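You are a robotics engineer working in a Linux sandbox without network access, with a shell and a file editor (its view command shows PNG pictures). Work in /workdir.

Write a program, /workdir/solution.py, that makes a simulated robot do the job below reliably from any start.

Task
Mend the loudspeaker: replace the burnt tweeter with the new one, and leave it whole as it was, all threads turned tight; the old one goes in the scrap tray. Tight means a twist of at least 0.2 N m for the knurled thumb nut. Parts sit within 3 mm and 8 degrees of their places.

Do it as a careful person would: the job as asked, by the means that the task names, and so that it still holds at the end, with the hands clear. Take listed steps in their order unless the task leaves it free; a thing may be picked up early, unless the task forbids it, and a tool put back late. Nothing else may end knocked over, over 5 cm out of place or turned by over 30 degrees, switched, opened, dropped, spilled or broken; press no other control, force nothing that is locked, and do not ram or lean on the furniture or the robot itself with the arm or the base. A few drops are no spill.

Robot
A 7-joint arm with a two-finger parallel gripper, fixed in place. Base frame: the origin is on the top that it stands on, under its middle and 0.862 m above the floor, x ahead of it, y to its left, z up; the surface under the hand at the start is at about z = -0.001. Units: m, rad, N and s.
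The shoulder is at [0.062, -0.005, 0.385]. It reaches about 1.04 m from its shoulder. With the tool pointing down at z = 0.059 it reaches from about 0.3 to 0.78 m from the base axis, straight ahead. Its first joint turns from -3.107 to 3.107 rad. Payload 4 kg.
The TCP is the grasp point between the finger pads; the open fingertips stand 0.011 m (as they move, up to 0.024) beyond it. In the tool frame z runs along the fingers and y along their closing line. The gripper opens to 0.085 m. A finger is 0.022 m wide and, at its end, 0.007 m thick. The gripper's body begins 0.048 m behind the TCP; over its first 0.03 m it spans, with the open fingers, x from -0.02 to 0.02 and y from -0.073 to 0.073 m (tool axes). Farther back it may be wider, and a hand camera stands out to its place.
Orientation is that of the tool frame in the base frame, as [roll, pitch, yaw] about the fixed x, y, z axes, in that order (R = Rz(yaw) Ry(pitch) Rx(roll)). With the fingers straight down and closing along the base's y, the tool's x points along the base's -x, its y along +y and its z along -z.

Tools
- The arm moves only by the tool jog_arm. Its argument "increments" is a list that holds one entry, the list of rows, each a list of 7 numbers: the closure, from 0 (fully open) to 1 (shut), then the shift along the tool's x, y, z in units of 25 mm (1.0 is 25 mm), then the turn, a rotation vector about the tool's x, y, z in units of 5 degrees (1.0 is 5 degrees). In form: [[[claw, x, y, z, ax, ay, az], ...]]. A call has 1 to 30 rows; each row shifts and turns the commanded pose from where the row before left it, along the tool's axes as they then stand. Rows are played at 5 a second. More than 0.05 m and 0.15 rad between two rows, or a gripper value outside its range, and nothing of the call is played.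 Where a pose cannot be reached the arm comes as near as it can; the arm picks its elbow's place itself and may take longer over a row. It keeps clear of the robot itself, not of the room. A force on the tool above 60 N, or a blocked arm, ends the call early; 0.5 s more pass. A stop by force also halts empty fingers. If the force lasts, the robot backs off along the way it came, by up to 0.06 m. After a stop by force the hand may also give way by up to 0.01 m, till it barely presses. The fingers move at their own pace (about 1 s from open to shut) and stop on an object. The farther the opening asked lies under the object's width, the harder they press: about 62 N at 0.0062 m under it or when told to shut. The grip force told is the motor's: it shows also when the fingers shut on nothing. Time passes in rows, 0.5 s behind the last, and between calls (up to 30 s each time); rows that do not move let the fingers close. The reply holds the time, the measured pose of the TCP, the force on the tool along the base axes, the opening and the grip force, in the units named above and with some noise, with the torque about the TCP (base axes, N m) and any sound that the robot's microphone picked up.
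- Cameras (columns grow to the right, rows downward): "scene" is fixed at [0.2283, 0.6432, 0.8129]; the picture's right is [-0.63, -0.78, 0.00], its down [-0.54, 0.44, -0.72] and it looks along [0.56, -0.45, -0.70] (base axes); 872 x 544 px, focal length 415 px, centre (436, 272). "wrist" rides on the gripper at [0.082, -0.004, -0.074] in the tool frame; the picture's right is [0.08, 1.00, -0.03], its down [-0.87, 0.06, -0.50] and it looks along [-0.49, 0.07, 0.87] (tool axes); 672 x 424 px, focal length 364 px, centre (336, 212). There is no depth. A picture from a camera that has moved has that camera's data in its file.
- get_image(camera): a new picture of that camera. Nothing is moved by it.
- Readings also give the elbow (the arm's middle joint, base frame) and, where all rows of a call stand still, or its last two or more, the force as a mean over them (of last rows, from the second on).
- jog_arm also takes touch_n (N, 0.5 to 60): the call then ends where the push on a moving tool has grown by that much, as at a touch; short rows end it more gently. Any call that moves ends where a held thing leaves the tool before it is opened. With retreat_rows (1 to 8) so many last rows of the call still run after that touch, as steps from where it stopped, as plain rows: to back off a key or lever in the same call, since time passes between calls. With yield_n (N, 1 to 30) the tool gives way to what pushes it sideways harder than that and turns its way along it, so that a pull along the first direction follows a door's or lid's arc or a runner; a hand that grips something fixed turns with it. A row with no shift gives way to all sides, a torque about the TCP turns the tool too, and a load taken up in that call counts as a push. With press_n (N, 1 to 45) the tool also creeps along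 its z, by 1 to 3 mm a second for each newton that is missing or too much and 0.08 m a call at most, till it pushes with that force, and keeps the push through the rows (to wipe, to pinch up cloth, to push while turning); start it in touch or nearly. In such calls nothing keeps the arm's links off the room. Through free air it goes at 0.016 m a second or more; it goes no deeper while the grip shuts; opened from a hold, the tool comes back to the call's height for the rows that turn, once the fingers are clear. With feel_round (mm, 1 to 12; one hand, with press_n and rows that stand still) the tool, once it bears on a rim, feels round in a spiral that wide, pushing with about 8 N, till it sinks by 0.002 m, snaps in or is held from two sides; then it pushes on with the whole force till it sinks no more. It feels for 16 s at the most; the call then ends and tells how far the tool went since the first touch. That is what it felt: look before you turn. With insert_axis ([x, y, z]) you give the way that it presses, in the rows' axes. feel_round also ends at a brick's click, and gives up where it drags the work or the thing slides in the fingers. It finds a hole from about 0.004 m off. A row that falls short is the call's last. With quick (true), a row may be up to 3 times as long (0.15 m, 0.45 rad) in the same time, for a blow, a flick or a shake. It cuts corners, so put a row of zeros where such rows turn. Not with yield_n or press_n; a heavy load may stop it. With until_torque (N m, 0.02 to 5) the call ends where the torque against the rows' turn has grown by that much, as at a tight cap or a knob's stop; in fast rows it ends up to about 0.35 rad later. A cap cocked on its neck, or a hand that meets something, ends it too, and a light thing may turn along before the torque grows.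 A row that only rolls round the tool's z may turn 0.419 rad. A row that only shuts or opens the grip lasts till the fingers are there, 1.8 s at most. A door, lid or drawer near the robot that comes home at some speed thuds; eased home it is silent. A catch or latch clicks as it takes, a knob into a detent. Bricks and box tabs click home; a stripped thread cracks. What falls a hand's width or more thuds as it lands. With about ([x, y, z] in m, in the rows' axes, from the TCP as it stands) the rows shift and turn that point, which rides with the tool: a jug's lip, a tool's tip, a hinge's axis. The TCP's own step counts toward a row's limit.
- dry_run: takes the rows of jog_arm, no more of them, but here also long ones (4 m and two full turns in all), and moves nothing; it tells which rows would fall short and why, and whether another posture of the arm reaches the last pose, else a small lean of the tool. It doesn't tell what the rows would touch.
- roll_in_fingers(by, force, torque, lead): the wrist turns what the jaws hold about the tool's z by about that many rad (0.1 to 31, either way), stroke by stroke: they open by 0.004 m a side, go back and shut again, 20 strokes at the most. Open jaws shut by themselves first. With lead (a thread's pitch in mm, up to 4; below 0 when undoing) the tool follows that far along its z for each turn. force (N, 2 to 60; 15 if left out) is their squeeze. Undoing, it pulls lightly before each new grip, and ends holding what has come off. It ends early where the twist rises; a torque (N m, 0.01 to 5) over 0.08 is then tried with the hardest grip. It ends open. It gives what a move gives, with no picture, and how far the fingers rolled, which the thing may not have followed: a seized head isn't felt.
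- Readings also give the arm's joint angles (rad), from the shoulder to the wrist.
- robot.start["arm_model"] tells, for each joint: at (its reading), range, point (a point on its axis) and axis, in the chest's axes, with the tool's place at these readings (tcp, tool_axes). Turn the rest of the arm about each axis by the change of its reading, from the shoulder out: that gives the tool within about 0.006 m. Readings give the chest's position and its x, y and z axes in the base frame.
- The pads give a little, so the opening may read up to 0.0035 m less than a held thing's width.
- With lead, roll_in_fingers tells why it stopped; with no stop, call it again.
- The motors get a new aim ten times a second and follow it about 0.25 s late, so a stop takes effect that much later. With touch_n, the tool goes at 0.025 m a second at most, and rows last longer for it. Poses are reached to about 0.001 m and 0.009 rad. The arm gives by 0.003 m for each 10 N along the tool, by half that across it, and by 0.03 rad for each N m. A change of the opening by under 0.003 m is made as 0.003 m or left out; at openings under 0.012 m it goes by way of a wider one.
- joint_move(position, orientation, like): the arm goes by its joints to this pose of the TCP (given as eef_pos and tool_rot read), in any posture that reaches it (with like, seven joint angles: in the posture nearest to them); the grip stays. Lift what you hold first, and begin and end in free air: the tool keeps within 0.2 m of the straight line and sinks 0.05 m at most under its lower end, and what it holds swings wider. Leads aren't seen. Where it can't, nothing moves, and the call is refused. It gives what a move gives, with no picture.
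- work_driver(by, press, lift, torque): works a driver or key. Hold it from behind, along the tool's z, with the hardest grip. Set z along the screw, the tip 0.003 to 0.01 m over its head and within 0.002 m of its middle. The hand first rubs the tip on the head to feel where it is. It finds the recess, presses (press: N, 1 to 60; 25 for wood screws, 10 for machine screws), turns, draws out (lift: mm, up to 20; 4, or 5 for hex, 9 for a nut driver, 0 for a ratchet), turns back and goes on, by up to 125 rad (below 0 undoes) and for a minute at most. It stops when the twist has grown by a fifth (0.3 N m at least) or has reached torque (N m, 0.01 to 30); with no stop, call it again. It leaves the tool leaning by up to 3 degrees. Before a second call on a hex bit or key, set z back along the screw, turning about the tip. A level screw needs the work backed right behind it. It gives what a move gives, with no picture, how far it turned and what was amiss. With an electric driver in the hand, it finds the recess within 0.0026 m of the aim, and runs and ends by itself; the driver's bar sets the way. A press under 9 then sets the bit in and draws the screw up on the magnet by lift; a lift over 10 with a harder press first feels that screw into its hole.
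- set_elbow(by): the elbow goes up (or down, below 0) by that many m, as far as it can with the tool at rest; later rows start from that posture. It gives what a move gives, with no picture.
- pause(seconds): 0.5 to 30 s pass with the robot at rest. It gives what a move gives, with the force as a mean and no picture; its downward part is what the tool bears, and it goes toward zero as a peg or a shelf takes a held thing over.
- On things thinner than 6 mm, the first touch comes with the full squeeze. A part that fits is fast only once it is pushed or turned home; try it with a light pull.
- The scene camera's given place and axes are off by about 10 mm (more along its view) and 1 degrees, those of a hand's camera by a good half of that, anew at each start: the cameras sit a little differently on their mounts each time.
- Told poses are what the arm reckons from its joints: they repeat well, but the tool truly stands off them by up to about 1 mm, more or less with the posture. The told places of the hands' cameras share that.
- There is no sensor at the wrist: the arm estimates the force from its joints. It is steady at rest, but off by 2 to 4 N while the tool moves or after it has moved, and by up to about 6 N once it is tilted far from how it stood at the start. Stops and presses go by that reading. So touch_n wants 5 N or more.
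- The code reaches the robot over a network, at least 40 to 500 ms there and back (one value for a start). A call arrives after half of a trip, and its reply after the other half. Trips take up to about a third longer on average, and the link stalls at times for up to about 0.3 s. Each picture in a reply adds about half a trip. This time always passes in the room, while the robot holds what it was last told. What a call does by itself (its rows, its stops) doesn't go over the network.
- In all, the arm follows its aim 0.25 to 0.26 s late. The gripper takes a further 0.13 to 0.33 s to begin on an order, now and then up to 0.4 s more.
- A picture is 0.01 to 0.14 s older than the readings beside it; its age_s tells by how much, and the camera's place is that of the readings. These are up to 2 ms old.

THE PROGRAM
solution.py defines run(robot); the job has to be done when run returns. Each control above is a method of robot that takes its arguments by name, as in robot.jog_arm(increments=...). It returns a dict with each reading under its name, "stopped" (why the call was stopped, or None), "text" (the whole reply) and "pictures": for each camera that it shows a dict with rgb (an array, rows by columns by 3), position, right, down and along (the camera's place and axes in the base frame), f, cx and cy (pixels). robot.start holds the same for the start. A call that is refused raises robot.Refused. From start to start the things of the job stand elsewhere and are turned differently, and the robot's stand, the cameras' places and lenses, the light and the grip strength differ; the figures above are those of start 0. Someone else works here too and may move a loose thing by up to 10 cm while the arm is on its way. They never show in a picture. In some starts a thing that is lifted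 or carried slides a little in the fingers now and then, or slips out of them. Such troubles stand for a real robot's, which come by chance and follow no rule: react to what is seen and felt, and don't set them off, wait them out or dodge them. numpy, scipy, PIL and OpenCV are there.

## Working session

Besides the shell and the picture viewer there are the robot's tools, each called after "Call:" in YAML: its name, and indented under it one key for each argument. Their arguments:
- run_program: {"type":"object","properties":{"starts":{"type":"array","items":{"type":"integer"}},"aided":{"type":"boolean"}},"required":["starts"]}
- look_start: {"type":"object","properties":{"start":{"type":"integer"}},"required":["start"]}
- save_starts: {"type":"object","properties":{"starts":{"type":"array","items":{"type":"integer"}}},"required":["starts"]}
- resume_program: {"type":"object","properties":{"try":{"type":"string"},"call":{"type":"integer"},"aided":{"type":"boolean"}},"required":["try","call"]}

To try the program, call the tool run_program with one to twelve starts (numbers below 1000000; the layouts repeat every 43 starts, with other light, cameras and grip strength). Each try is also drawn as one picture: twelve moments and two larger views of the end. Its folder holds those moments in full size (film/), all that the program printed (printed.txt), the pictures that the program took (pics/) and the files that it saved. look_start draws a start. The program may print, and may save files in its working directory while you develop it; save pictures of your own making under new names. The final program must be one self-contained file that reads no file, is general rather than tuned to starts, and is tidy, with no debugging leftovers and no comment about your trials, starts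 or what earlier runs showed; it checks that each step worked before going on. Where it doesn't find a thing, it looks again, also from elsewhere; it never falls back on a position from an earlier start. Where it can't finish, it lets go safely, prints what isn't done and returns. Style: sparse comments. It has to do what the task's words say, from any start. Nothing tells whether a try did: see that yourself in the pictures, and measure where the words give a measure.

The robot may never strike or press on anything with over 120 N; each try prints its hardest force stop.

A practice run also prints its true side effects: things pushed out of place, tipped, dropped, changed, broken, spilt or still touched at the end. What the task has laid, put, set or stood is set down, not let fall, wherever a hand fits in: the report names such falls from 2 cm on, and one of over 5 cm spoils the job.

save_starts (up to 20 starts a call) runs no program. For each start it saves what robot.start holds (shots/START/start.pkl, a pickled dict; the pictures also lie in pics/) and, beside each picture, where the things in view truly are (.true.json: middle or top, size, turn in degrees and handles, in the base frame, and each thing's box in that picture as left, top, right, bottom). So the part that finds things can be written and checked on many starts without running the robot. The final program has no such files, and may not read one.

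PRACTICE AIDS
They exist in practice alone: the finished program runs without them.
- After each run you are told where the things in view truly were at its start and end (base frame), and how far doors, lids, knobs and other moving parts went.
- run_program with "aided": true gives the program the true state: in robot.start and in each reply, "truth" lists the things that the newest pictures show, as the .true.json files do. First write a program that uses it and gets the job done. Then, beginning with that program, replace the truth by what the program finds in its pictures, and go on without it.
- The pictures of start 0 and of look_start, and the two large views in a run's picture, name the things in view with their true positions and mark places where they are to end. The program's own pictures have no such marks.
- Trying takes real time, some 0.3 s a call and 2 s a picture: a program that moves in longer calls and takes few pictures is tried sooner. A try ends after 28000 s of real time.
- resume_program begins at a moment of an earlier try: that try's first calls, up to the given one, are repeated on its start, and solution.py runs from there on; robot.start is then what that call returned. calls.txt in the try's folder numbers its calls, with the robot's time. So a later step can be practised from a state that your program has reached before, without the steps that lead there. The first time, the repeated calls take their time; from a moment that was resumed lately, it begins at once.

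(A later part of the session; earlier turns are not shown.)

Call:
run_program:
  starts: [5]
  aided: true

```text
start 5: the program ran to its end; ended at 50 s after 29 calls; force stops 0; side effects: none; picture: runs/015_start5/film.png
truly, at the start (base frame, m): bookshelf loudspeaker cabinet middle [0.394, 0.526, 0.069], turned -136.0 degrees; new tweeter middle [0.287, 0.37, 0.021], turned 133.0 degrees; tweeter clamp bracket middle [0.349, 0.483, 0.12], turned -136.0 degrees; knurled thumb nut middle [0.318, 0.515, 0.13], turned -136.0 degrees; knurled thumb nut middle [0.38, 0.451, 0.131], turned 156.0 degrees; burnt tweeter middle [0.349, 0.483, 0.116], turned -136.0 degrees; scrap tray top [0.601, 0.642, 0.007], turned 122.0 degrees; valve tester test key middle [0.377, 0.017, 0.067], slid to -0.0 (shut 0.0, open 0.002); valve tester middle [0.415, -0.002, 0.061], turned -129.0 degrees; valve tester power switch middle [0.331, -0.042, 0.076], turned to -0.0 degrees (shut 0.0, open 36.0); power valve middle [0.331, 0.167, 0.024], turned -70.0 degrees; power valve middle [0.487, 0.27, 0.024], turned 20.0 degrees; power valve middle [0.437, 0.276, 0.024], turned -85.0 degrees; valve tester cord middle [0.648, 0.059, 0.012]; loudspeaker leaflet middle [0.748, 0.3, 0.133], turned -129.0 degrees; compact disc middle [0.545, 0.341, -0.004], turned 13.0 degrees
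truly, at the end (base frame, m): bookshelf loudspeaker cabinet middle [0.394, 0.526, 0.069], turned -136.0 degrees; new tweeter middle [0.287, 0.37, 0.021], turned 133.0 degrees; tweeter clamp bracket middle [0.349, 0.483, 0.12], turned -136.0 degrees; knurled thumb nut middle [0.318, 0.515, 0.13], turned -136.0 degrees; knurled thumb nut middle [0.38, 0.451, 0.131], turned 156.0 degrees; burnt tweeter middle [0.349, 0.483, 0.116], turned -136.0 degrees; scrap tray top [0.601, 0.642, 0.007], turned 122.0 degrees; repair board middle [0.42, 0.511, -0.001], turned -129.0 degrees; scrap tray middle [0.601, 0.642, 0.015], turned 122.0 degrees; carbon record brush middle [0.594, 0.451, 0.008], turned 41.0 degrees; remote track three key middle [0.682, 0.526, 0.013], slid to -0.0 (shut 0.0, open 0.002); remote next key middle [0.674, 0.503, 0.013], slid to -0.0 (shut 0.0, open 0.002); remote track six key middle [0.69, 0.549, 0.013], slid to -0.0 (shut 0.0, open 0.002); remote stop key middle [0.666, 0.479, 0.013], slid to -0.0 (shut 0.0, open 0.002); remote track two key middle [0.697, 0.521, 0.013], slid to -0.0 (shut 0.0, open 0.002); remote play key middle [0.689, 0.498, 0.013], slid to -0.0 (shut 0.0, open 0.002)
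truly, parts that move: valve tester test key slides from 0 (shut) to 2 (open) mm: -0 at the start, -0 to -0 on the way, -0 at the end; valve tester power switch turns from 0 (shut) to 36 (open) degrees: -0 at the start, -0 to -0 on the way, -0 at the end; remote stop key slides from 0 (shut) to 2 (open) mm: -0 at the start, -0 to -0 on the way, -0 at the end; remote next key slides from 0 (shut) to 2 (open) mm: -0 at the start, -0 to -0 on the way, -0 at the end; remote track three key slides from 0 (shut) to 2 (open) mm: -0 at the start, -0 to -0 on the way, -0 at the end; remote pause key slides from 0 (shut) to 2 (open) mm: -0 at the start, -0 to -0 on the way, -0 at the end; remote track six key slides from 0 (shut) to 2 (open) mm: -0 at the start, -0 to -0 on the way, -0 at the end; work bench middle drawer slides from 0 (shut) to 335 (open) mm: 0 at the start, 0 to 0 on the way, 0 at the end
```

```bash
cd /workdir && grep -v -E '^[0-9]+ ' $(ls -d runs/* | tail -1)/log.txt | cut -c1-220
```

```text
STEP finding the parts
cabinet 0.8693 [0.352,0.475,0.115] 0.0009
calib [0.349,0.482,0.112] 43.9353 [0.912,0.912,0.985] [0.0017,-0.0022,-0.0045] [0.0055,0.0037,-0.0095] 0.9546
search new tweeter [(0.87, array([0.2856, 0.3672, 0.0178])), (0.33, array([0.3206, 0.3847, 0.0178])), (0.3, array([0.1756, 0.3622, 0.0178]))]
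dome [146.3,106.1,70.] [35.1,24.8,13.9]
track new tweeter moved [1.3,1.5,-2.5] -0.0 q 0.90 0.82 ERR -0.0 -1.3 -1.8
board 0.0011 [0.912,0.912,1.011] [96.9,73.9,49.4]
tray 0.9549 9 [0.603,0.64,0.001] [54.3,54.8] ERR 2.3 -1.8 -1.8 yaw 0.0
STEP spot
spot 0.2066 [0.358,0.309,0.001]
STEP g
grips burnt tweeter [81.65, 61.9, 70.35, 42.24, 59.56, 22.9, 49.46, 4.12, 40.22, 1.83, 31.95, 1.94]
grips new tweeter [2.45, 3.95, 2.39, 3.58, 2.49, 2.55, 2.59, 2.65, 2.68, 2.75, 2.78, 2.85]
```

```bash
cd /workdir && cat src/*.py dbg.py > solution.py
```

```text
(no output)
```

Call:
run_program:
  starts: [0,5,23,28]
  aided: true

```text
start 0: the program ran to its end; ended at 835 s after 457 calls; force stops 0; side effects: none; picture: runs/016_start0/film.png
truly, at the start (base frame, m): bookshelf loudspeaker cabinet middle [0.596, 0.007, 0.075], turned -172.0 degrees; new tweeter middle [0.356, 0.046, 0.026], turned -67.0 degrees; tweeter clamp bracket middle [0.528, -0.003, 0.126], turned -172.0 degrees; knurled thumb nut middle [0.521, 0.045, 0.137], turned -22.0 degrees; knurled thumb nut middle [0.535, -0.052, 0.137], turned -158.0 degrees; burnt tweeter middle [0.528, -0.003, 0.122], turned -172.0 degrees; scrap tray top [0.849, 0.001, 0.012], turned -75.0 degrees; power valve middle [0.451, -0.208, 0.032], turned -113.0 degrees; compact disc middle [0.594, -0.165, -0.001], turned -72.0 degrees; power valve middle [0.333, -0.158, 0.032], turned -85.0 degrees; repair board middle [0.614, 0.051, 0.003], turned -175.0 degrees; carbon record brush middle [0.742, -0.157, 0.018], turned 39.0 degrees; loudspeaker leaflet middle [0.695, -0.391, 0.158], turned -175.0 degrees; velvet record pad middle [0.719, -0.271, 0.018], turned -14.0 degrees; remote stop key middle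 [0.785, -0.186, 0.02], slid to -0.0 (shut 0.0, open 0.002); remote pause key middle [0.792, -0.203, 0.02], slid to -0.0 (shut 0.0, open 0.002)
truly, at the end (base frame, m): bookshelf loudspeaker cabinet middle [0.594, 0.009, 0.075], turned -172.0 degrees; new tweeter middle [0.526, 0.0, 0.121], turned -6.0 degrees; tweeter clamp bracket middle [0.527, 0.0, 0.125], turned -173.0 degrees; knurled thumb nut middle [0.52, 0.048, 0.137], turned 118.0 degrees; knurled thumb nut middle [0.533, -0.049, 0.136], turned 138.0 degrees; burnt tweeter middle [0.849, 0.001, 0.03], turned -171.0 degrees; scrap tray top [0.849, 0.001, 0.012], turned -75.0 degrees; repair board middle [0.614, 0.052, 0.003], turned -175.0 degrees; power valve middle [0.451, -0.208, 0.032], turned -113.0 degrees; power valve middle [0.333, -0.158, 0.032], turned -85.0 degrees; compact disc middle [0.594, -0.165, -0.001], turned -72.0 degrees; power valve middle [0.248, -0.207, 0.032], turned -136.0 degrees; carbon record brush middle [0.742, -0.157, 0.018], turned 39.0 degrees; work bench middle drawer middle [0.555, -0.048, -0.14], slid to 0.0 (shut 0.0, open 0.387); velvet record pad middle [0.719, -0.271, 0.018], turned -14.0 degrees; scrap tray middle [0.849, 0.001, 0.02], turned -75.0 degrees
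truly, parts that move: remote stop key slides from 0 (shut) to 2 (open) mm: -0 at the start, -0 to -0 on the way, -0 at the end; remote pause key slides from 0 (shut) to 2 (open) mm: -0 at the start, -0 to -0 on the way, -0 at the end; remote next key slides from 0 (shut) to 2 (open) mm: -0 at the start, -0 to -0 on the way, -0 at the end; work bench middle drawer slides from 0 (shut) to 387 (open) mm: 0 at the start, 0 to 0 on the way, 0 at the end; valve tester test key slides from 0 (shut) to 2 (open) mm: -0 at the start, -0 to -0 on the way, -0 at the end; record washer suction lips slides from 0 (shut) to 3 (open) mm: -0 at the start, -0 to -0 on the way, -0 at the end; remote track six key slides from 0 (shut) to 2 (open) mm: -0 at the start, -0 to -0 on the way, -0 at the end; remote track three key slides from 0 (shut) to 2 (open) mm: -0 at the start, -0 to -0 on the way, -0 at the end

start 5: the program ran to its end; ended at 3105 s after 1456 calls; force stops 0; side effects: none; picture: runs/016_start5/film.png
truly, at the start (base frame, m): bookshelf loudspeaker cabinet middle [0.394, 0.526, 0.069], turned -136.0 degrees; new tweeter middle [0.287, 0.37, 0.021], turned 133.0 degrees; tweeter clamp bracket middle [0.349, 0.483, 0.12], turned -136.0 degrees; knurled thumb nut middle [0.318, 0.515, 0.13], turned -136.0 degrees; knurled thumb nut middle [0.38, 0.451, 0.131], turned 156.0 degrees; burnt tweeter middle [0.349, 0.483, 0.116], turned -136.0 degrees; scrap tray top [0.601, 0.642, 0.007], turned 122.0 degrees; valve tester test key middle [0.377, 0.017, 0.067], slid to -0.0 (shut 0.0, open 0.002); valve tester middle [0.415, -0.002, 0.061], turned -129.0 degrees; valve tester power switch middle [0.331, -0.042, 0.076], turned to -0.0 degrees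 (shut 0.0, open 36.0); power valve middle [0.331, 0.167, 0.024], turned -70.0 degrees; power valve middle [0.487, 0.27, 0.024], turned 20.0 degrees; power valve middle [0.437, 0.276, 0.024], turned -85.0 degrees; valve tester cord middle [0.648, 0.059, 0.012]; loudspeaker leaflet middle [0.748, 0.3, 0.133], turned -129.0 degrees; compact disc middle [0.545, 0.341, -0.004], turned 13.0 degrees
truly, at the end (base frame, m): bookshelf loudspeaker cabinet middle [0.388, 0.525, 0.069], turned -136.0 degrees; new tweeter middle [0.343, 0.481, 0.116], turned -8.0 degrees; tweeter clamp bracket middle [0.344, 0.481, 0.12], turned -136.0 degrees; knurled thumb nut middle [0.313, 0.514, 0.131], turned -88.0 degrees; burnt tweeter middle [0.603, 0.643, 0.025], turned -141.0 degrees; scrap tray top [0.601, 0.642, 0.007], turned 122.0 degrees; repair board middle [0.42, 0.51, -0.001], turned -129.0 degrees; scrap tray middle [0.601, 0.642, 0.015], turned 122.0 degrees; power valve middle [0.437, 0.276, 0.024], turned -85.0 degrees; work bench middle drawer middle [0.443, 0.418, -0.125], slid to 0.0 (shut 0.0, open 0.335); compact disc middle [0.545, 0.341, -0.004], turned 13.0 degrees
truly, parts that move: valve tester test key slides from 0 (shut) to 2 (open) mm: -0 at the start, -0 to -0 on the way, -0 at the end; valve tester power switch turns from 0 (shut) to 36 (open) degrees: -0 at the start, -0 to -0 on the way, -0 at the end; remote stop key slides from 0 (shut) to 2 (open) mm: -0 at the start, -0 to -0 on the way, -0 at the end; remote next key slides from 0 (shut) to 2 (open) mm: -0 at the start, -0 to -0 on the way, -0 at the end; remote track three key slides from 0 (shut) to 2 (open) mm: -0 at the start, -0 to -0 on the way, -0 at the end; remote track six key slides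 from 0 (shut) to 2 (open) mm: -0 at the start, -0 to -0 on the way, -0 at the end; remote pause key slides from 0 (shut) to 2 (open) mm: -0 at the start, -0 to -0 on the way, -0 at the end; work bench middle drawer slides from 0 (shut) to 335 (open) mm: 0 at the start, 0 to 0 on the way, 0 at the end
Stopped: the thumb nut was not found. Not done: fitting and tightening the thumb nuts, the last check.

start 23: the program ran to its end; ended at 1328 s after 689 calls; force stops 0; side effects: none; picture: runs/016_start23/film.png
truly, at the start (base frame, m): bookshelf loudspeaker cabinet middle [0.153, 0.524, 0.072], turned 66.0 degrees; new tweeter middle [0.201, 0.802, 0.024], turned -61.0 degrees; tweeter clamp bracket middle [0.183, 0.589, 0.123], turned 66.0 degrees; knurled thumb nut middle [0.229, 0.568, 0.135], turned 123.0 degrees; knurled thumb nut middle [0.136, 0.61, 0.134], turned 66.0 degrees; burnt tweeter middle [0.183, 0.589, 0.119], turned 66.0 degrees; scrap tray top [0.039, 0.315, 0.01], turned 88.0 degrees
truly, at the end (base frame, m): bookshelf loudspeaker cabinet middle [0.153, 0.526, 0.072], turned 66.0 degrees; new tweeter middle [0.047, 0.283, 0.033], turned -42.0 degrees; tweeter clamp bracket middle [0.181, 0.292, 0.01], turned -39.0 degrees; knurled thumb nut middle [0.212, 0.517, 0.123], turned 90.0 degrees; knurled thumb nut middle [0.109, 0.565, 0.123], turned -30.0 degrees; burnt tweeter middle [0.031, 0.327, 0.028], turned 116.0 degrees; scrap tray top [0.039, 0.307, 0.01], turned 88.0 degrees; repair board middle [0.162, 0.516, 0.001], turned 75.0 degrees; scrap tray middle [0.039, 0.307, 0.019], turned 88.0 degrees; carbon record brush middle [-0.065, 0.47, 0.017], turned -81.0 degrees; work bench middle drawer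 middle [0.087, 0.6, -0.141], slid to 0.0 (shut 0.0, open 0.384); remote next key middle [-0.115, 0.402, 0.017], slid to -0.0 (shut 0.0, open 0.002); remote track three key middle [-0.112, 0.375, 0.017], slid to -0.0 (shut 0.0, open 0.002); remote stop key middle [-0.117, 0.429, 0.017], slid to -0.0 (shut 0.0, open 0.002); remote track six key middle [-0.11, 0.348, 0.017], slid to -0.0 (shut 0.0, open 0.002)
truly, parts that move: remote stop key slides from 0 (shut) to 2 (open) mm: -0 at the start, -0 to -0 on the way, -0 at the end; remote next key slides from 0 (shut) to 2 (open) mm: -0 at the start, -0 to -0 on the way, -0 at the end; remote track three key slides from 0 (shut) to 2 (open) mm: -0 at the start, -0 to -0 on the way, -0 at the end; remote pause key slides from 0 (shut) to 2 (open) mm: -0 at the start, -0 to -0 on the way, -0 at the end; remote track six key slides from 0 (shut) to 2 (open) mm: -0 at the start, -0 to -0 on the way, -0 at the end; remote play key slides from 0 (shut) to 2 (open) mm: -0 at the start, -0 to -0 on the way, -0 at the end; remote track eight key slides from 0 (shut) to 2 (open) mm: -0 at the start, -0 to -0 on the way, -0 at the end; remote track five key slides from 0 (shut) to 2 (open) mm: -0 at the start, -0 to -0 on the way, -0 at the end
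Stopped: the burnt tweeter was not found. Not done: putting the burnt tweeter in the tray, fitting the new tweeter, fitting the bracket, fitting and tightening the thumb nuts, the last check.

start 28: the program ran to its end; ended at 572 s after 298 calls; force stops 0; side effects: none; picture: runs/016_start28/film.png
truly, at the start (base frame, m): bookshelf loudspeaker cabinet middle [0.284, 0.51, 0.07], turned 60.0 degrees; new tweeter middle [0.202, 0.628, 0.018], turned 57.0 degrees; tweeter clamp bracket middle [0.321, 0.575, 0.124], turned 60.0 degrees; knurled thumb nut middle [0.368, 0.548, 0.136], turned 60.0 degrees; knurled thumb nut middle [0.274, 0.602, 0.136], turned 60.0 degrees; burnt tweeter middle [0.321, 0.575, 0.12], turned 60.0 degrees; scrap tray top [0.109, 0.348, 0.003], turned -178.0 degrees; record washer suction lips middle [-0.218, 0.415, 0.175], slid to -0.0 (shut 0.0, open 0.003); record washer suction arm middle [-0.281, 0.458, 0.185], turned to 0.0 degrees (shut 0.0, open 54.0); record washer suction switch middle [-0.092, 0.271, 0.076], turned to -0.0 degrees (shut 0.0, open 36.0); record middle [-0.339, 0.251, 0.168], turned 145.0 degrees; remote track seven key middle [-0.056, 0.424, 0.011], slid to -0.0 (shut 0.0, open 0.002); record washer platter middle [-0.339, 0.251, 0.159], turned to 0.0 degrees (shut 0.0, open 360.0); remote track four key middle [-0.05, 0.449, 0.011], slid to -0.0 (shut 0.0, open 0.002); remote track eight key middle [-0.04, 0.42, 0.011], slid to -0.0 (shut 0.0, open 0.002); remote track one key middle [-0.043, 0.474, 0.011], slid to -0.0 (shut 0.0, open 0.002)
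truly, at the end (base frame, m): bookshelf loudspeaker cabinet middle [0.284, 0.51, 0.07], turned 60.0 degrees; new tweeter middle [0.202, 0.628, 0.018], turned 57.0 degrees; tweeter clamp bracket middle [0.321, 0.575, 0.124], turned 60.0 degrees; knurled thumb nut middle [0.368, 0.548, 0.136], turned 60.0 degrees; knurled thumb nut middle [0.274, 0.602, 0.136], turned 60.0 degrees; burnt tweeter middle [0.321, 0.575, 0.12], turned 60.0 degrees; scrap tray top [0.109, 0.348, 0.003], turned -178.0 degrees; scrap tray middle [0.109, 0.348, 0.011], turned -178.0 degrees; record washer suction switch middle [-0.092, 0.271, 0.076], turned to -0.0 degrees (shut 0.0, open 36.0); remote track six key middle [-0.017, 0.441, 0.011], slid to -0.0 (shut 0.0, open 0.002); repair board middle [0.27, 0.51, -0.005], turned 54.0 degrees; remote track eight key middle [-0.04, 0.42, 0.011], slid to -0.0 (shut 0.0, open 0.002); remote track three key middle [-0.01, 0.466, 0.011], slid to -0.0 (shut 0.0, open 0.002); remote track five key middle [-0.033, 0.445, 0.011], slid to -0.0 (shut 0.0, open 0.002); remote next key middle [-0.004, 0.491, 0.011], slid to -0.0 (shut 0.0, open 0.002); remote track two key middle [-0.027, 0.47, 0.011], slid to -0.0 (shut 0.0, open 0.002)
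truly, parts that move: record washer suction lips slides from 0 (shut) to 3 (open) mm: -0 at the start, -0 to -0 on the way, -0 at the end; record washer suction arm turns from 0 (shut) to 54 (open) degrees: 0 at the start, 0 to 0 on the way, 0 at the end; record washer suction switch turns from 0 (shut) to 36 (open) degrees: -0 at the start, -0 to -0 on the way, -0 at the end; remote track seven key slides from 0 (shut) to 2 (open) mm: -0 at the start, -0 to -0 on the way, -0 at the end; record washer platter turns from 0 (shut) to 360 (open) degrees: 0 at the start, 0 to 0 on the way, 0 at the end; remote track four key slides from 0 (shut) to 2 (open) mm: -0 at the start, -0 to -0 on the way, -0 at the end; remote track eight key slides from 0 (shut) to 2 (open) mm: -0 at the start, -0 to -0 on the way, -0 at the end; remote track one key slides from 0 (shut) to 2 (open) mm: -0 at the start, -0 to -0 on the way, -0 at the end
Stopped: the new tweeter was not found. Not done: finding the parts, taking the thumb nuts off, taking the bracket off, putting the burnt tweeter in the tray, fitting the new tweeter, fitting the bracket, fitting and tightening the thumb nuts, the last check.
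```

```bash
cd /workdir && wc -l src/*.py dbg.py && cat src/a_core.py src/b_hand.py src/c_fit.py
```

```text
  109 src/a_core.py
  125 src/b_hand.py
  119 src/c_fit.py
   79 src/d_shapes.py
   31 src/e_calib.py
  241 src/f_bench.py
  370 src/g_job.py
   37 dbg.py
 1111 total
import cv2
import numpy as np
from scipy import ndimage
from scipy.optimize import least_squares
from scipy.spatial.transform import Rotation

UP = np.array([0.0, 0.0, 1.0])
DOWN = np.diag([-1.0, 1.0, -1.0])


def rot(vector):
    return cv2.Rodrigues(np.asarray(vector, float))[0]


def rotvec(matrix):
    return Rotation.from_matrix(matrix).as_rotvec()


def rot_z(angle):
    return rot([0.0, 0.0, angle])


def wrap(angle, period=2 * np.pi):
    return (angle + period / 2) % period - period / 2


def norm(vector):
    return float(np.linalg.norm(vector))


def unit(vectors):
    return vectors / np.maximum(np.linalg.norm(vectors, axis=-1, keepdims=True), 1e-12)


def swing(a, b):
    """The shortest rotation vector that takes direction a to direction b."""
    axis = np.cross(a, b)
    return unit(axis) * np.arctan2(norm(axis), np.dot(a, b))


class Pose:
    def __init__(self, p=(0, 0, 0), R=None):
        self.p = np.array(p, float)
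        self.R = np.eye(3) if R is None else np.array(R, float)

    def __call__(self, points):
        return np.asarray(points, float) @ self.R.T + self.p

    def __mul__(self, other):
        return Pose(self(other.p), self.R @ other.R)

    def inv(self):
        return Pose(-self.R.T @ self.p, self.R.T)

    def moved(self, shift):
        return Pose(self.p + shift, self.R)

    def at_height(self, z):
        return Pose([self.p[0], self.p[1], z], self.R)

    @property
    def yaw(self):
        return float(np.arctan2(self.R[1, 0] - self.R[0, 1], self.R[0, 0] + self.R[1, 1]))

    @property
    def tilt(self):
        return float(np.arccos(np.clip(self.R[2, 2], -1, 1)))


def six(values):
    return Pose(values[:3], rot(values[3:6]))


class View:
    """A picture with its camera; mount corrects the told camera pose."""

    def __init__(self, picture, mount=None):
        self.rgb = np.asarray(picture["rgb"], np.float32)
        self.f = picture["f"]
        self.centre = np.array([picture["cx"], picture["cy"]]) - 0.5
        axes = np.array([picture["right"], picture["down"], picture["along"]]).T
        self.told = Pose(picture["position"], Rotation.from_matrix(axes).as_matrix())
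        self.camera = self.told * (mount or Pose())
        self.tone = 22 * np.sqrt(cv2.GaussianBlur(self.rgb, (0, 0), 0.8) + 4)
        self.grey = cv2.GaussianBlur(self.tone.mean(2), (0, 0), self.f / 250)
        slope = np.stack(np.gradient(self.grey)[::-1], -1)
        self.slope = slope / np.sqrt(np.sum(slope**2, -1, keepdims=True) + 2)
        self.free = np.ones(self.rgb.shape[:2], np.uint8)

    def project(self, points, camera=None):
        local = (camera or self.camera).inv()(points)
        return self.centre + self.f * local[..., :2] / np.maximum(local[..., 2:], 1e-3)

    def on_plane(self, pixels, z):
        flat = (np.asarray(pixels, float) - self.centre) / self.f
        rays = np.concatenate([flat, np.ones_like(flat[..., :1])], -1) @ self.camera.R.T
        return self.camera.p + rays * (z - self.camera.p[2]) / rays[..., 2:]

    def sample(self, image, pixels):
        grid = np.clip(pixels, -1e4, 1e4).astype(np.float32)
        return cv2.remap(image, grid, None, cv2.INTER_LINEAR, borderMode=cv2.BORDER_REPLICATE)

    def sees(self, pixels):
        grid = np.clip(pixels, -1e4, 1e4).astype(np.float32)
        return cv2.remap(self.free, grid, None, cv2.INTER_NEAREST) > 0

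    def hide(self, points, mask=None):
        hull = cv2.convexHull(np.clip(self.project(points), -5e3, 5e3).astype(np.int32))
        cv2.fillConvexPoly(self.free if mask is None else mask, hull, 0)


class Trouble(Exception):
    """A step did not work as planned."""


def fingertip(width):
    """How far the fingertips stand beyond the TCP at this opening."""
    return float(np.sqrt(0.057**2 - (width / 2 - 0.0063) ** 2) - 0.033)


def block(xs, ys, zs, count=2):
    return np.stack(np.meshgrid(*(np.linspace(*span, count) for span in (xs, ys, zs))), -1).reshape(-1, 3)


def fingers(width, count=2):
    """The fingers at this opening as convex pieces, in the tool frame."""
    gap, tip = width / 2, fingertip(width)
    root = block((-0.012, 0.012), (gap, gap + 0.02), (tip - 0.04, tip - 0.04), count)
    end = block((-0.011, 0.011), (gap, gap + 0.007), (tip, tip), count)
    link = block((-0.02, 0.02), (gap, min(gap + 0.035, 0.073)), (tip - 0.075, tip - 0.048), count)
    knuckle = block((-0.02, 0.02), (0.01, 0.073), (-0.08, -0.05), count)
    pieces = [np.r_[end, (root + end) / 2, root], np.r_[root, link, knuckle]]
    return [piece * [1, side, 1] for piece in pieces for side in (1, -1)]


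def hand_points(width):
    camera = block((0.04, 0.11), (-0.045, 0.045), (-0.11, -0.06), 4)
    body = block((-0.06, 0.05), (-0.05, 0.05), (-0.2, -0.085), 4)
    return np.unique(np.concatenate([*fingers(width, 3), camera, body]), axis=0)


class Hand:
    """Moves the arm. A twist of 0 puts the wrist mid-range, its camera facing the base."""

    def __init__(self, robot):
        self.robot = robot
        start = robot.start
        joints = np.array(start["arm_model"]["point"]) + start["chest position"]
        self.shoulder = np.array([joints[0, 0], joints[0, 1], joints[1, 2]])
        self.length = norm(joints[5] - start["chest position"] - start["arm_model"]["tcp"])
        self.span = (0.26, norm(joints[3] - joints[1]) + norm(joints[5] - joints[3]) - 0.013)
        self.claw = 0.0
        self.note(start)
        self.aim = self.tool

    def note(self, reply):
        self.tool = Pose(reply["eef_pos"], Rotation.from_euler("xyz", reply["tool_rot"]).as_matrix())
        self.width = reply["gripper_width"]
        self.force = np.array(reply.get("mean force", reply["ft_force"]))
        self.torque = np.array(reply["wrist_torque"])
        self.joints = reply["joint angles"]
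        self.stopped = reply["stopped"]
        self.short = any(key.startswith("out of reach") for key in reply)

    def bearing(self, p):
        return float(np.arctan2(p[1] - self.shoulder[1], p[0] - self.shoulder[0]))

    def facing(self, p, twist, lean=0.0):
        """Fingers down over p, their tips leaning away from the base."""
        turn = rot_z(self.bearing(p))
        return turn @ rot([0, -lean, 0]) @ rot_z(np.pi + twist) @ DOWN

    def split(self, pose):
        tilt = swing(-UP, pose.R[:, 2])
        yaw = Pose(R=rot(-tilt) @ pose.R @ DOWN).yaw
        return tilt, wrap(yaw - self.bearing(pose.p) - np.pi)

    def twist(self, pose=None):
        return self.split(pose or self.aim)[1]

    def slack(self, pose):
        """How far the wrist is inside the arm's reach."""
        distance = norm(pose([0, 0, -self.length]) - self.shoulder)
        return min(distance - self.span[0], self.span[1] - distance)

    def between(self, a, b, step, turn):
        (tilt_a, twist_a), (tilt_b, twist_b) = self.split(a), self.split(b)
        if a is self.aim:
            twist_a = self.joints[6] + wrap(twist_a - self.joints[6])
        yaw = self.bearing(a.p) + np.pi + twist_a
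        spin = wrap(self.bearing(b.p) - self.bearing(a.p)) + twist_b - twist_a
        count = int(np.ceil(max(norm(b.p - a.p) / step, np.hypot(spin, norm(tilt_b - tilt_a)) / turn, 1)))
        return [
            Pose(a.p + (b.p - a.p) * t, rot(tilt_a + (tilt_b - tilt_a) * t) @ rot_z(yaw + spin * t) @ DOWN)
            for t in np.arange(1, count + 1) / count
        ]

    def play(self, poses, **options):
        """Runs through the poses; False if the arm was stopped or fell short."""
        for first in range(0, len(poses), 30):
            rows, aim = [], self.aim
            for pose in poses[first : first + 30]:
                step = aim.inv() * pose
                # The controller keeps four decimals of each step.
                step = np.r_[step.p, rotvec(step.R)].round(4)
                rows.append([self.claw, *(step[:3] / 0.025).tolist(), *(np.degrees(step[3:]) / 5).tolist()])
                aim = aim * six(step)
            self.note(self.robot.jog_arm(increments=[rows], **options))
            if self.stopped or self.short:
                self.aim = self.tool
                return False
            self.aim = aim
        return True

    def go(self, *targets, step=0.04, turn=0.135, **options):
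        poses, last = [], self.aim
        for target in targets:
            poses += self.between(last, target, step, turn)
            last = target
        return self.play(poses, **options)

    def roll(self, angle, turn=0.41, **options):
        """Turns about the fingers' axis, clockwise for an angle over 0."""
        count = int(np.ceil(max(abs(angle) / turn, 1)))
        return self.play([self.aim * Pose(R=rot_z(angle * (i + 1) / count)) for i in range(count)], **options)

    def jaws(self, opening):
        self.claw = float(np.clip(1 - opening / 0.085, 0, 1))
        self.play([self.aim])
        return self.width

    def rest(self, rows=2):
        self.play([self.aim] * rows)
        return self.force


# An outline has a row per point: place, outward normal, kind of edge, and the side it shows on.
ANY, DARK, WARM = range(3)
FAR, BOTH, NEAR = -1, 0, 1


def circle(centre, radius, kind=DARK, side=BOTH, count=40):
    angle = np.arange(count) * 2 * np.pi / count
    out = np.c_[np.cos(angle), np.sin(angle), np.zeros(count)]
    return np.c_[centre + radius * out, out, np.full(count, kind), np.full(count, side)]


def drum(x, y, radius, low, high, count=40):
    return np.r_[circle([x, y, low], radius, DARK, NEAR, count), circle([x, y, high], radius, DARK, FAR, count)]


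def rectangle(x0, x1, y0, y1, z, side=BOTH, count=20):
    corners = np.array([[x0, y0, z], [x1, y0, z], [x1, y1, z], [x0, y1, z]])
    rows = []
    for a, b in zip(corners, np.roll(corners, -1, 0)):
        places = a + (b - a) * np.linspace(0.05, 0.95, count)[:, None]
        rows.append(np.c_[places, np.tile([*np.cross(unit(b - a), UP), ANY, side], (count, 1))])
    return np.concatenate(rows)


def placed(pose, scale, outline):
    """An outline in the base frame, with its tangents appended."""
    out = outline[:, 3:6]
    return np.c_[pose(outline[:, :3] * scale), out @ pose.R.T, outline[:, 6:], np.cross(out, UP) @ pose.R.T]


def lattice(centre, radius, step):
    span = np.arange(-np.ceil(radius / step), np.ceil(radius / step) + 1) * step
    x, y = np.meshgrid(span, span)
    return centre + np.stack([x, y, np.zeros_like(x)], -1)


def match(view, edges, shifts):
    """How well the picture's gradients line up with the edges at each shift, from 0 to 1."""
    camera = view.camera
    points, out, tangent = ((edges[:, i : i + 3] @ camera.R).astype(np.float32) for i in (0, 3, 8))
    origins = camera.inv()(shifts.reshape(-1, 1, 3)).astype(np.float32)
    scores = []
    for first in range(0, len(origins), 2000):
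        local = origins[first : first + 2000] + points
        flat = local[..., :2] / np.maximum(local[..., 2:], 1e-3)
        along = unit(tangent[:, :2] - flat * tangent[:, 2:])
        pixels = flat * np.float32(view.f) + view.centre.astype(np.float32)
        slope = view.sample(view.slope, pixels)
        across = slope[..., 0] * along[..., 1] - slope[..., 1] * along[..., 0]
        merit = np.where(edges[:, 6] == DARK, np.maximum(across, 0), np.abs(across)) ** 2
        shown = edges[:, 7] * np.einsum("nmk,mk->nm", local, out) <= 0
        seen = shown & view.sees(pixels)
        scores.append((merit * seen).sum(1) / np.maximum(seen.sum(1), 0.6 * shown.sum(1) + 1))
    return np.concatenate(scores).reshape(shifts.shape[:-1])


def peaks(view, edges, centre, radius, step, count):
    """The best-matching places around the centre, as pairs of score and place."""
    places = lattice(centre, radius, step)
    scores = match(view, edges, places)
    scores[scores < ndimage.maximum_filter(scores, 7)] = 0
    order = np.argsort(-scores, None)[:count]
    return list(zip(scores.ravel()[order], places.reshape(-1, 3)[order]))


def find_edges(view, camera, edges, reach):
    """The picture's edges across the model's: their indices, pixels and normals, and how many were sought."""
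    points, out, kind, side, tangent = edges[:, :3], edges[:, 3:6], edges[:, 6:7], edges[:, 7], edges[:, 8:]
    pixels = view.project(points, camera)
    normal = unit(view.project(points + 1e-4 * tangent, camera) - pixels) @ [[0, -1], [1, 0]]
    normal *= np.sign(np.sum(normal * (view.project(points + 1e-4 * out, camera) - pixels), 1))[:, None]
    along = np.arange(-reach - 1, reach + 1.01, 0.5)
    grid = pixels[:, None] + along[None, :, None] * normal[:, None]
    profile = view.sample(view.tone, grid)
    change, along = profile[:, 2:] - profile[:, :-2], along[1:-1]
    strength = np.select(
        [kind == DARK, kind == WARM],
        [change.mean(2), change[..., 2] - change[..., 0]],
        np.linalg.norm(change, axis=2) / np.sqrt(3),
    )
    best = 1 + np.argmax((strength * np.exp(-0.5 * (along / reach) ** 2))[:, 1:-1], 1)
    before, peak, after = (strength[np.arange(len(best)), best + shift] for shift in (-1, 0, 1))
    offset = along[best] + 0.5 * np.clip(0.5 * (before - after) / np.minimum(before - 2 * peak + after, -1e-6), -1, 1)
    sought = (side * np.sum((camera.p - points) * out, 1) >= 0) & view.sees(grid).all(1)
    found = sought & (peak > 2.5)
    return np.flatnonzero(found), (pixels + offset[:, None] * normal)[found], normal[found], int(sought.sum())


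def fit(views, model, spread, reaches, cameras=None, start=None):
    """Fits model(x) to the pictures' edges; gives x and the share of the edges that agree."""
    spread = np.array(spread, float)
    x = np.zeros(len(spread)) if start is None else start
    cameras = cameras or (lambda x: [view.camera for view in views])

    def search(x, reach):
        return [find_edges(view, camera, model(x), reach) for view, camera in zip(views, cameras(x))]

    def misses(x, found):
        points = model(x)[:, :3]
        parts = [
            np.sum((view.project(points[index], camera) - pixels) * normal, 1)
            for view, camera, (index, pixels, normal, _) in zip(views, cameras(x), found)
        ]
        return np.concatenate(parts)

    for reach in reaches:
        found = search(x, reach)
        miss = misses(x, found)
        slopes = np.array([(misses(x + nudge, found) - miss) / 1e-3 for nudge in np.diag(spread * 1e-3)])
        step = np.zeros(len(x))
        for width in np.geomspace(reach, max(0.5, reach / 6), 6):
            weighted = slopes / (1 + ((miss + step @ slopes) / width) ** 2)
            step = -np.linalg.solve(weighted @ slopes.T + np.eye(len(x)), weighted @ miss + x / spread)
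        x = x + step * spread
    found = search(x, 4)
    within = 0.6 + 0.0004 * views[0].f / norm(views[0].camera.p - model(x)[:, :3].mean(0))
    return x, np.sum(np.abs(misses(x, found)) < within) / max(sum(entry[3] for entry in found), 20)
```

```bash
cd /workdir && cat src/d_shapes.py src/e_calib.py
```

```text
# Proportions in mm. The cabinet's origin is the tweeter's seat on the baffle, with x toward the woofer.
STUD = 49
WOOFER = 116
HOLES = ((0, 19.6, 20), (STUD, 3.1, 6), (-STUD, 3.1, 6))
BAFFLE = np.r_[drum(WOOFER, 0, 60.8, 0, 2, 80), rectangle(-52, 188, -75, 75, 0, FAR)]
SPEAKER = np.r_[BAFFLE, drum(0, STUD, 12.6, 15, 25), drum(0, -STUD, 12.6, 15, 25), circle([0, 0, 20.4], 18.7, WARM)]
SKETCH = np.r_[
    circle([WOOFER, 0, 1], 60.8, count=24),
    rectangle(-52, 188, -75, 75, 0, count=8),
    circle([0, STUD, 20], 13, count=8),
    circle([0, -STUD, 20], 13, count=8),
    circle([0, 0, 16], 19, count=10),
]


def spot_cabinets(view, centre, radius, sizes, count):
    """Likely cabinets around the centre, the best first, as score, pose and size."""
    step = 2.5 * norm(view.camera.p - centre) / view.f
    step = max(step, radius / 120)
    woofers = []
    for size in sizes:
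        ring = placed(Pose(), size, circle([0, 0, 0], 60.8, count=24))
        woofers += [(*peak, size) for peak in peaks(view, ring, centre, radius, step, count)]
    found = []
    for _, place, size in sorted(woofers, key=lambda woofer: -woofer[0])[:count]:
        options = []
        for yaw in np.arange(0, 2 * np.pi, 0.035):
            pose = Pose(place, rot_z(yaw)) * Pose([-WOOFER * size, 0, 0])
            options.append((match(view, placed(pose, size, SKETCH), lattice(0, step / 2, step / 2)).max(), pose, size))
        found.append(max(options, key=lambda option: option[0]))
    return sorted(found, key=lambda option: -option[0])


def shifted(pose, x):
    """The pose moved by x[:3] and turned about the vertical by x[3]."""
    return Pose(pose.p + x[:3], rot_z(x[3]) @ pose.R)


class Part:
    """A thing with its measures in mm: half its plan, its corner radius, its bottom and its top."""

    def __init__(self, name, outline, half, corner, bottom, top, grip=(0, 0, 0), middle=0):
        self.name, self.outline, self.middle = name, outline, np.array([middle, 0, 0])
        self.half, self.corner, self.bottom, self.top = np.array(half), corner, bottom, top
        self.round = corner == half[0]
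        # Width between the pads, the fingertips' usual height, and the lowest they may go.
        self.width, self.tips, self.ledge = grip
        self.pose = None

    def hull(self, scale, pose=None):
        rim = circle(0, self.corner, count=16)[:, :3]
        inner = self.half - self.corner
        corners = block((-inner[0], inner[0]), (-inner[1], inner[1]), (self.bottom, self.top))
        return (pose or self.pose)((self.middle + corners[:, None] + rim).reshape(-1, 3) * scale)

    def beside(self, points, scale):
        """The level distance of points from the thing's sides, below 0 inside."""
        over = np.abs(self.pose.inv()(points) - self.middle * scale)[..., :2] - (self.half - self.corner) * scale[0]
        outside = np.linalg.norm(np.maximum(over, 0), axis=-1)
        return outside + np.minimum(over.max(-1), 0) - self.corner * scale[0]

    def distance(self, points, scale):
        return np.maximum(self.beside(points, scale), points[..., 2] - self.pose.p[2] - self.top * scale[2])


def thumb_nut():
    return Part("thumb nut", drum(0, 0, 12.6, 3.8, 13.6), (13, 13), 13, 0, 14, (26, 3.5, 1.5))


def tweeter(name):
    outline = np.r_[drum(0, 0, 26, 0, 4), circle([0, 0, 20.4], 18.7, ANY, FAR, 16)]
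    return Part(name, outline, (26, 26), 26, -14, 22, (37.5, 7, 5))


def clamp_bracket():
    holes = [circle([0, y, 8], radius, ANY, BOTH, count) for y, radius, count in HOLES]
    return Part("bracket", np.r_[(rectangle(-28, 28, -64, 64, 8, count=12), *holes)], (28, 64), 0, 0, 8, (56, 1, 0.5))


def calibrate(views, pose, size):
    """Finds the cabinet's pose and scale, and the error of the camera's mount, from views all round it."""
    scale = np.array([size, size, 0.001])
    corners = block((-40, 120), (-60, 60), (0, 0))[::2]
    seen = []
    for view in views:
        _, place = peaks(view, placed(Pose(R=pose.R), scale, SKETCH), pose.p, 0.045, 0.0015, 1)[0]
        rough = Pose(place, pose.R)
        x, _ = fit([view], lambda x: placed(shifted(rough, x), scale, SPEAKER), [0.01, 0.01, 0.02, 0.1], (12, 8, 5, 3))
        seen.append(view.project(shifted(rough, x)(corners * scale)))

    def sized(x):
        return scale * (1 + x[[4, 4, 5]])

    def cameras(x):
        return [(view.told * six(x[6:12])).moved(error) for view, error in zip(views, x[12:].reshape(-1, 3))]

    def misses(x):
        points = shifted(pose, x)(corners * sized(x))
        pixels = [view.project(points, camera) for view, camera in zip(views, cameras(x))]
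        return np.r_[np.ravel(np.subtract(pixels, seen)), x / spread]

    def model(x):
        return placed(shifted(pose, x), sized(x), SPEAKER)

    spread = np.r_[0.02, 0.02, 0.02, 0.2, 0.1, 0.06, [0.005] * 3, [0.007] * 3, [0.0003] * 3 * len(views)]
    x = least_squares(misses, np.zeros(len(spread)), loss="soft_l1", f_scale=2, x_scale=spread).x
    x, agreement = fit(views, model, spread, (10, 6, 4, 3, 2), cameras, x)
    return shifted(pose, x), sized(x), six(x[6:12]), agreement * (np.abs(x[12:]).max() < 0.003)
```

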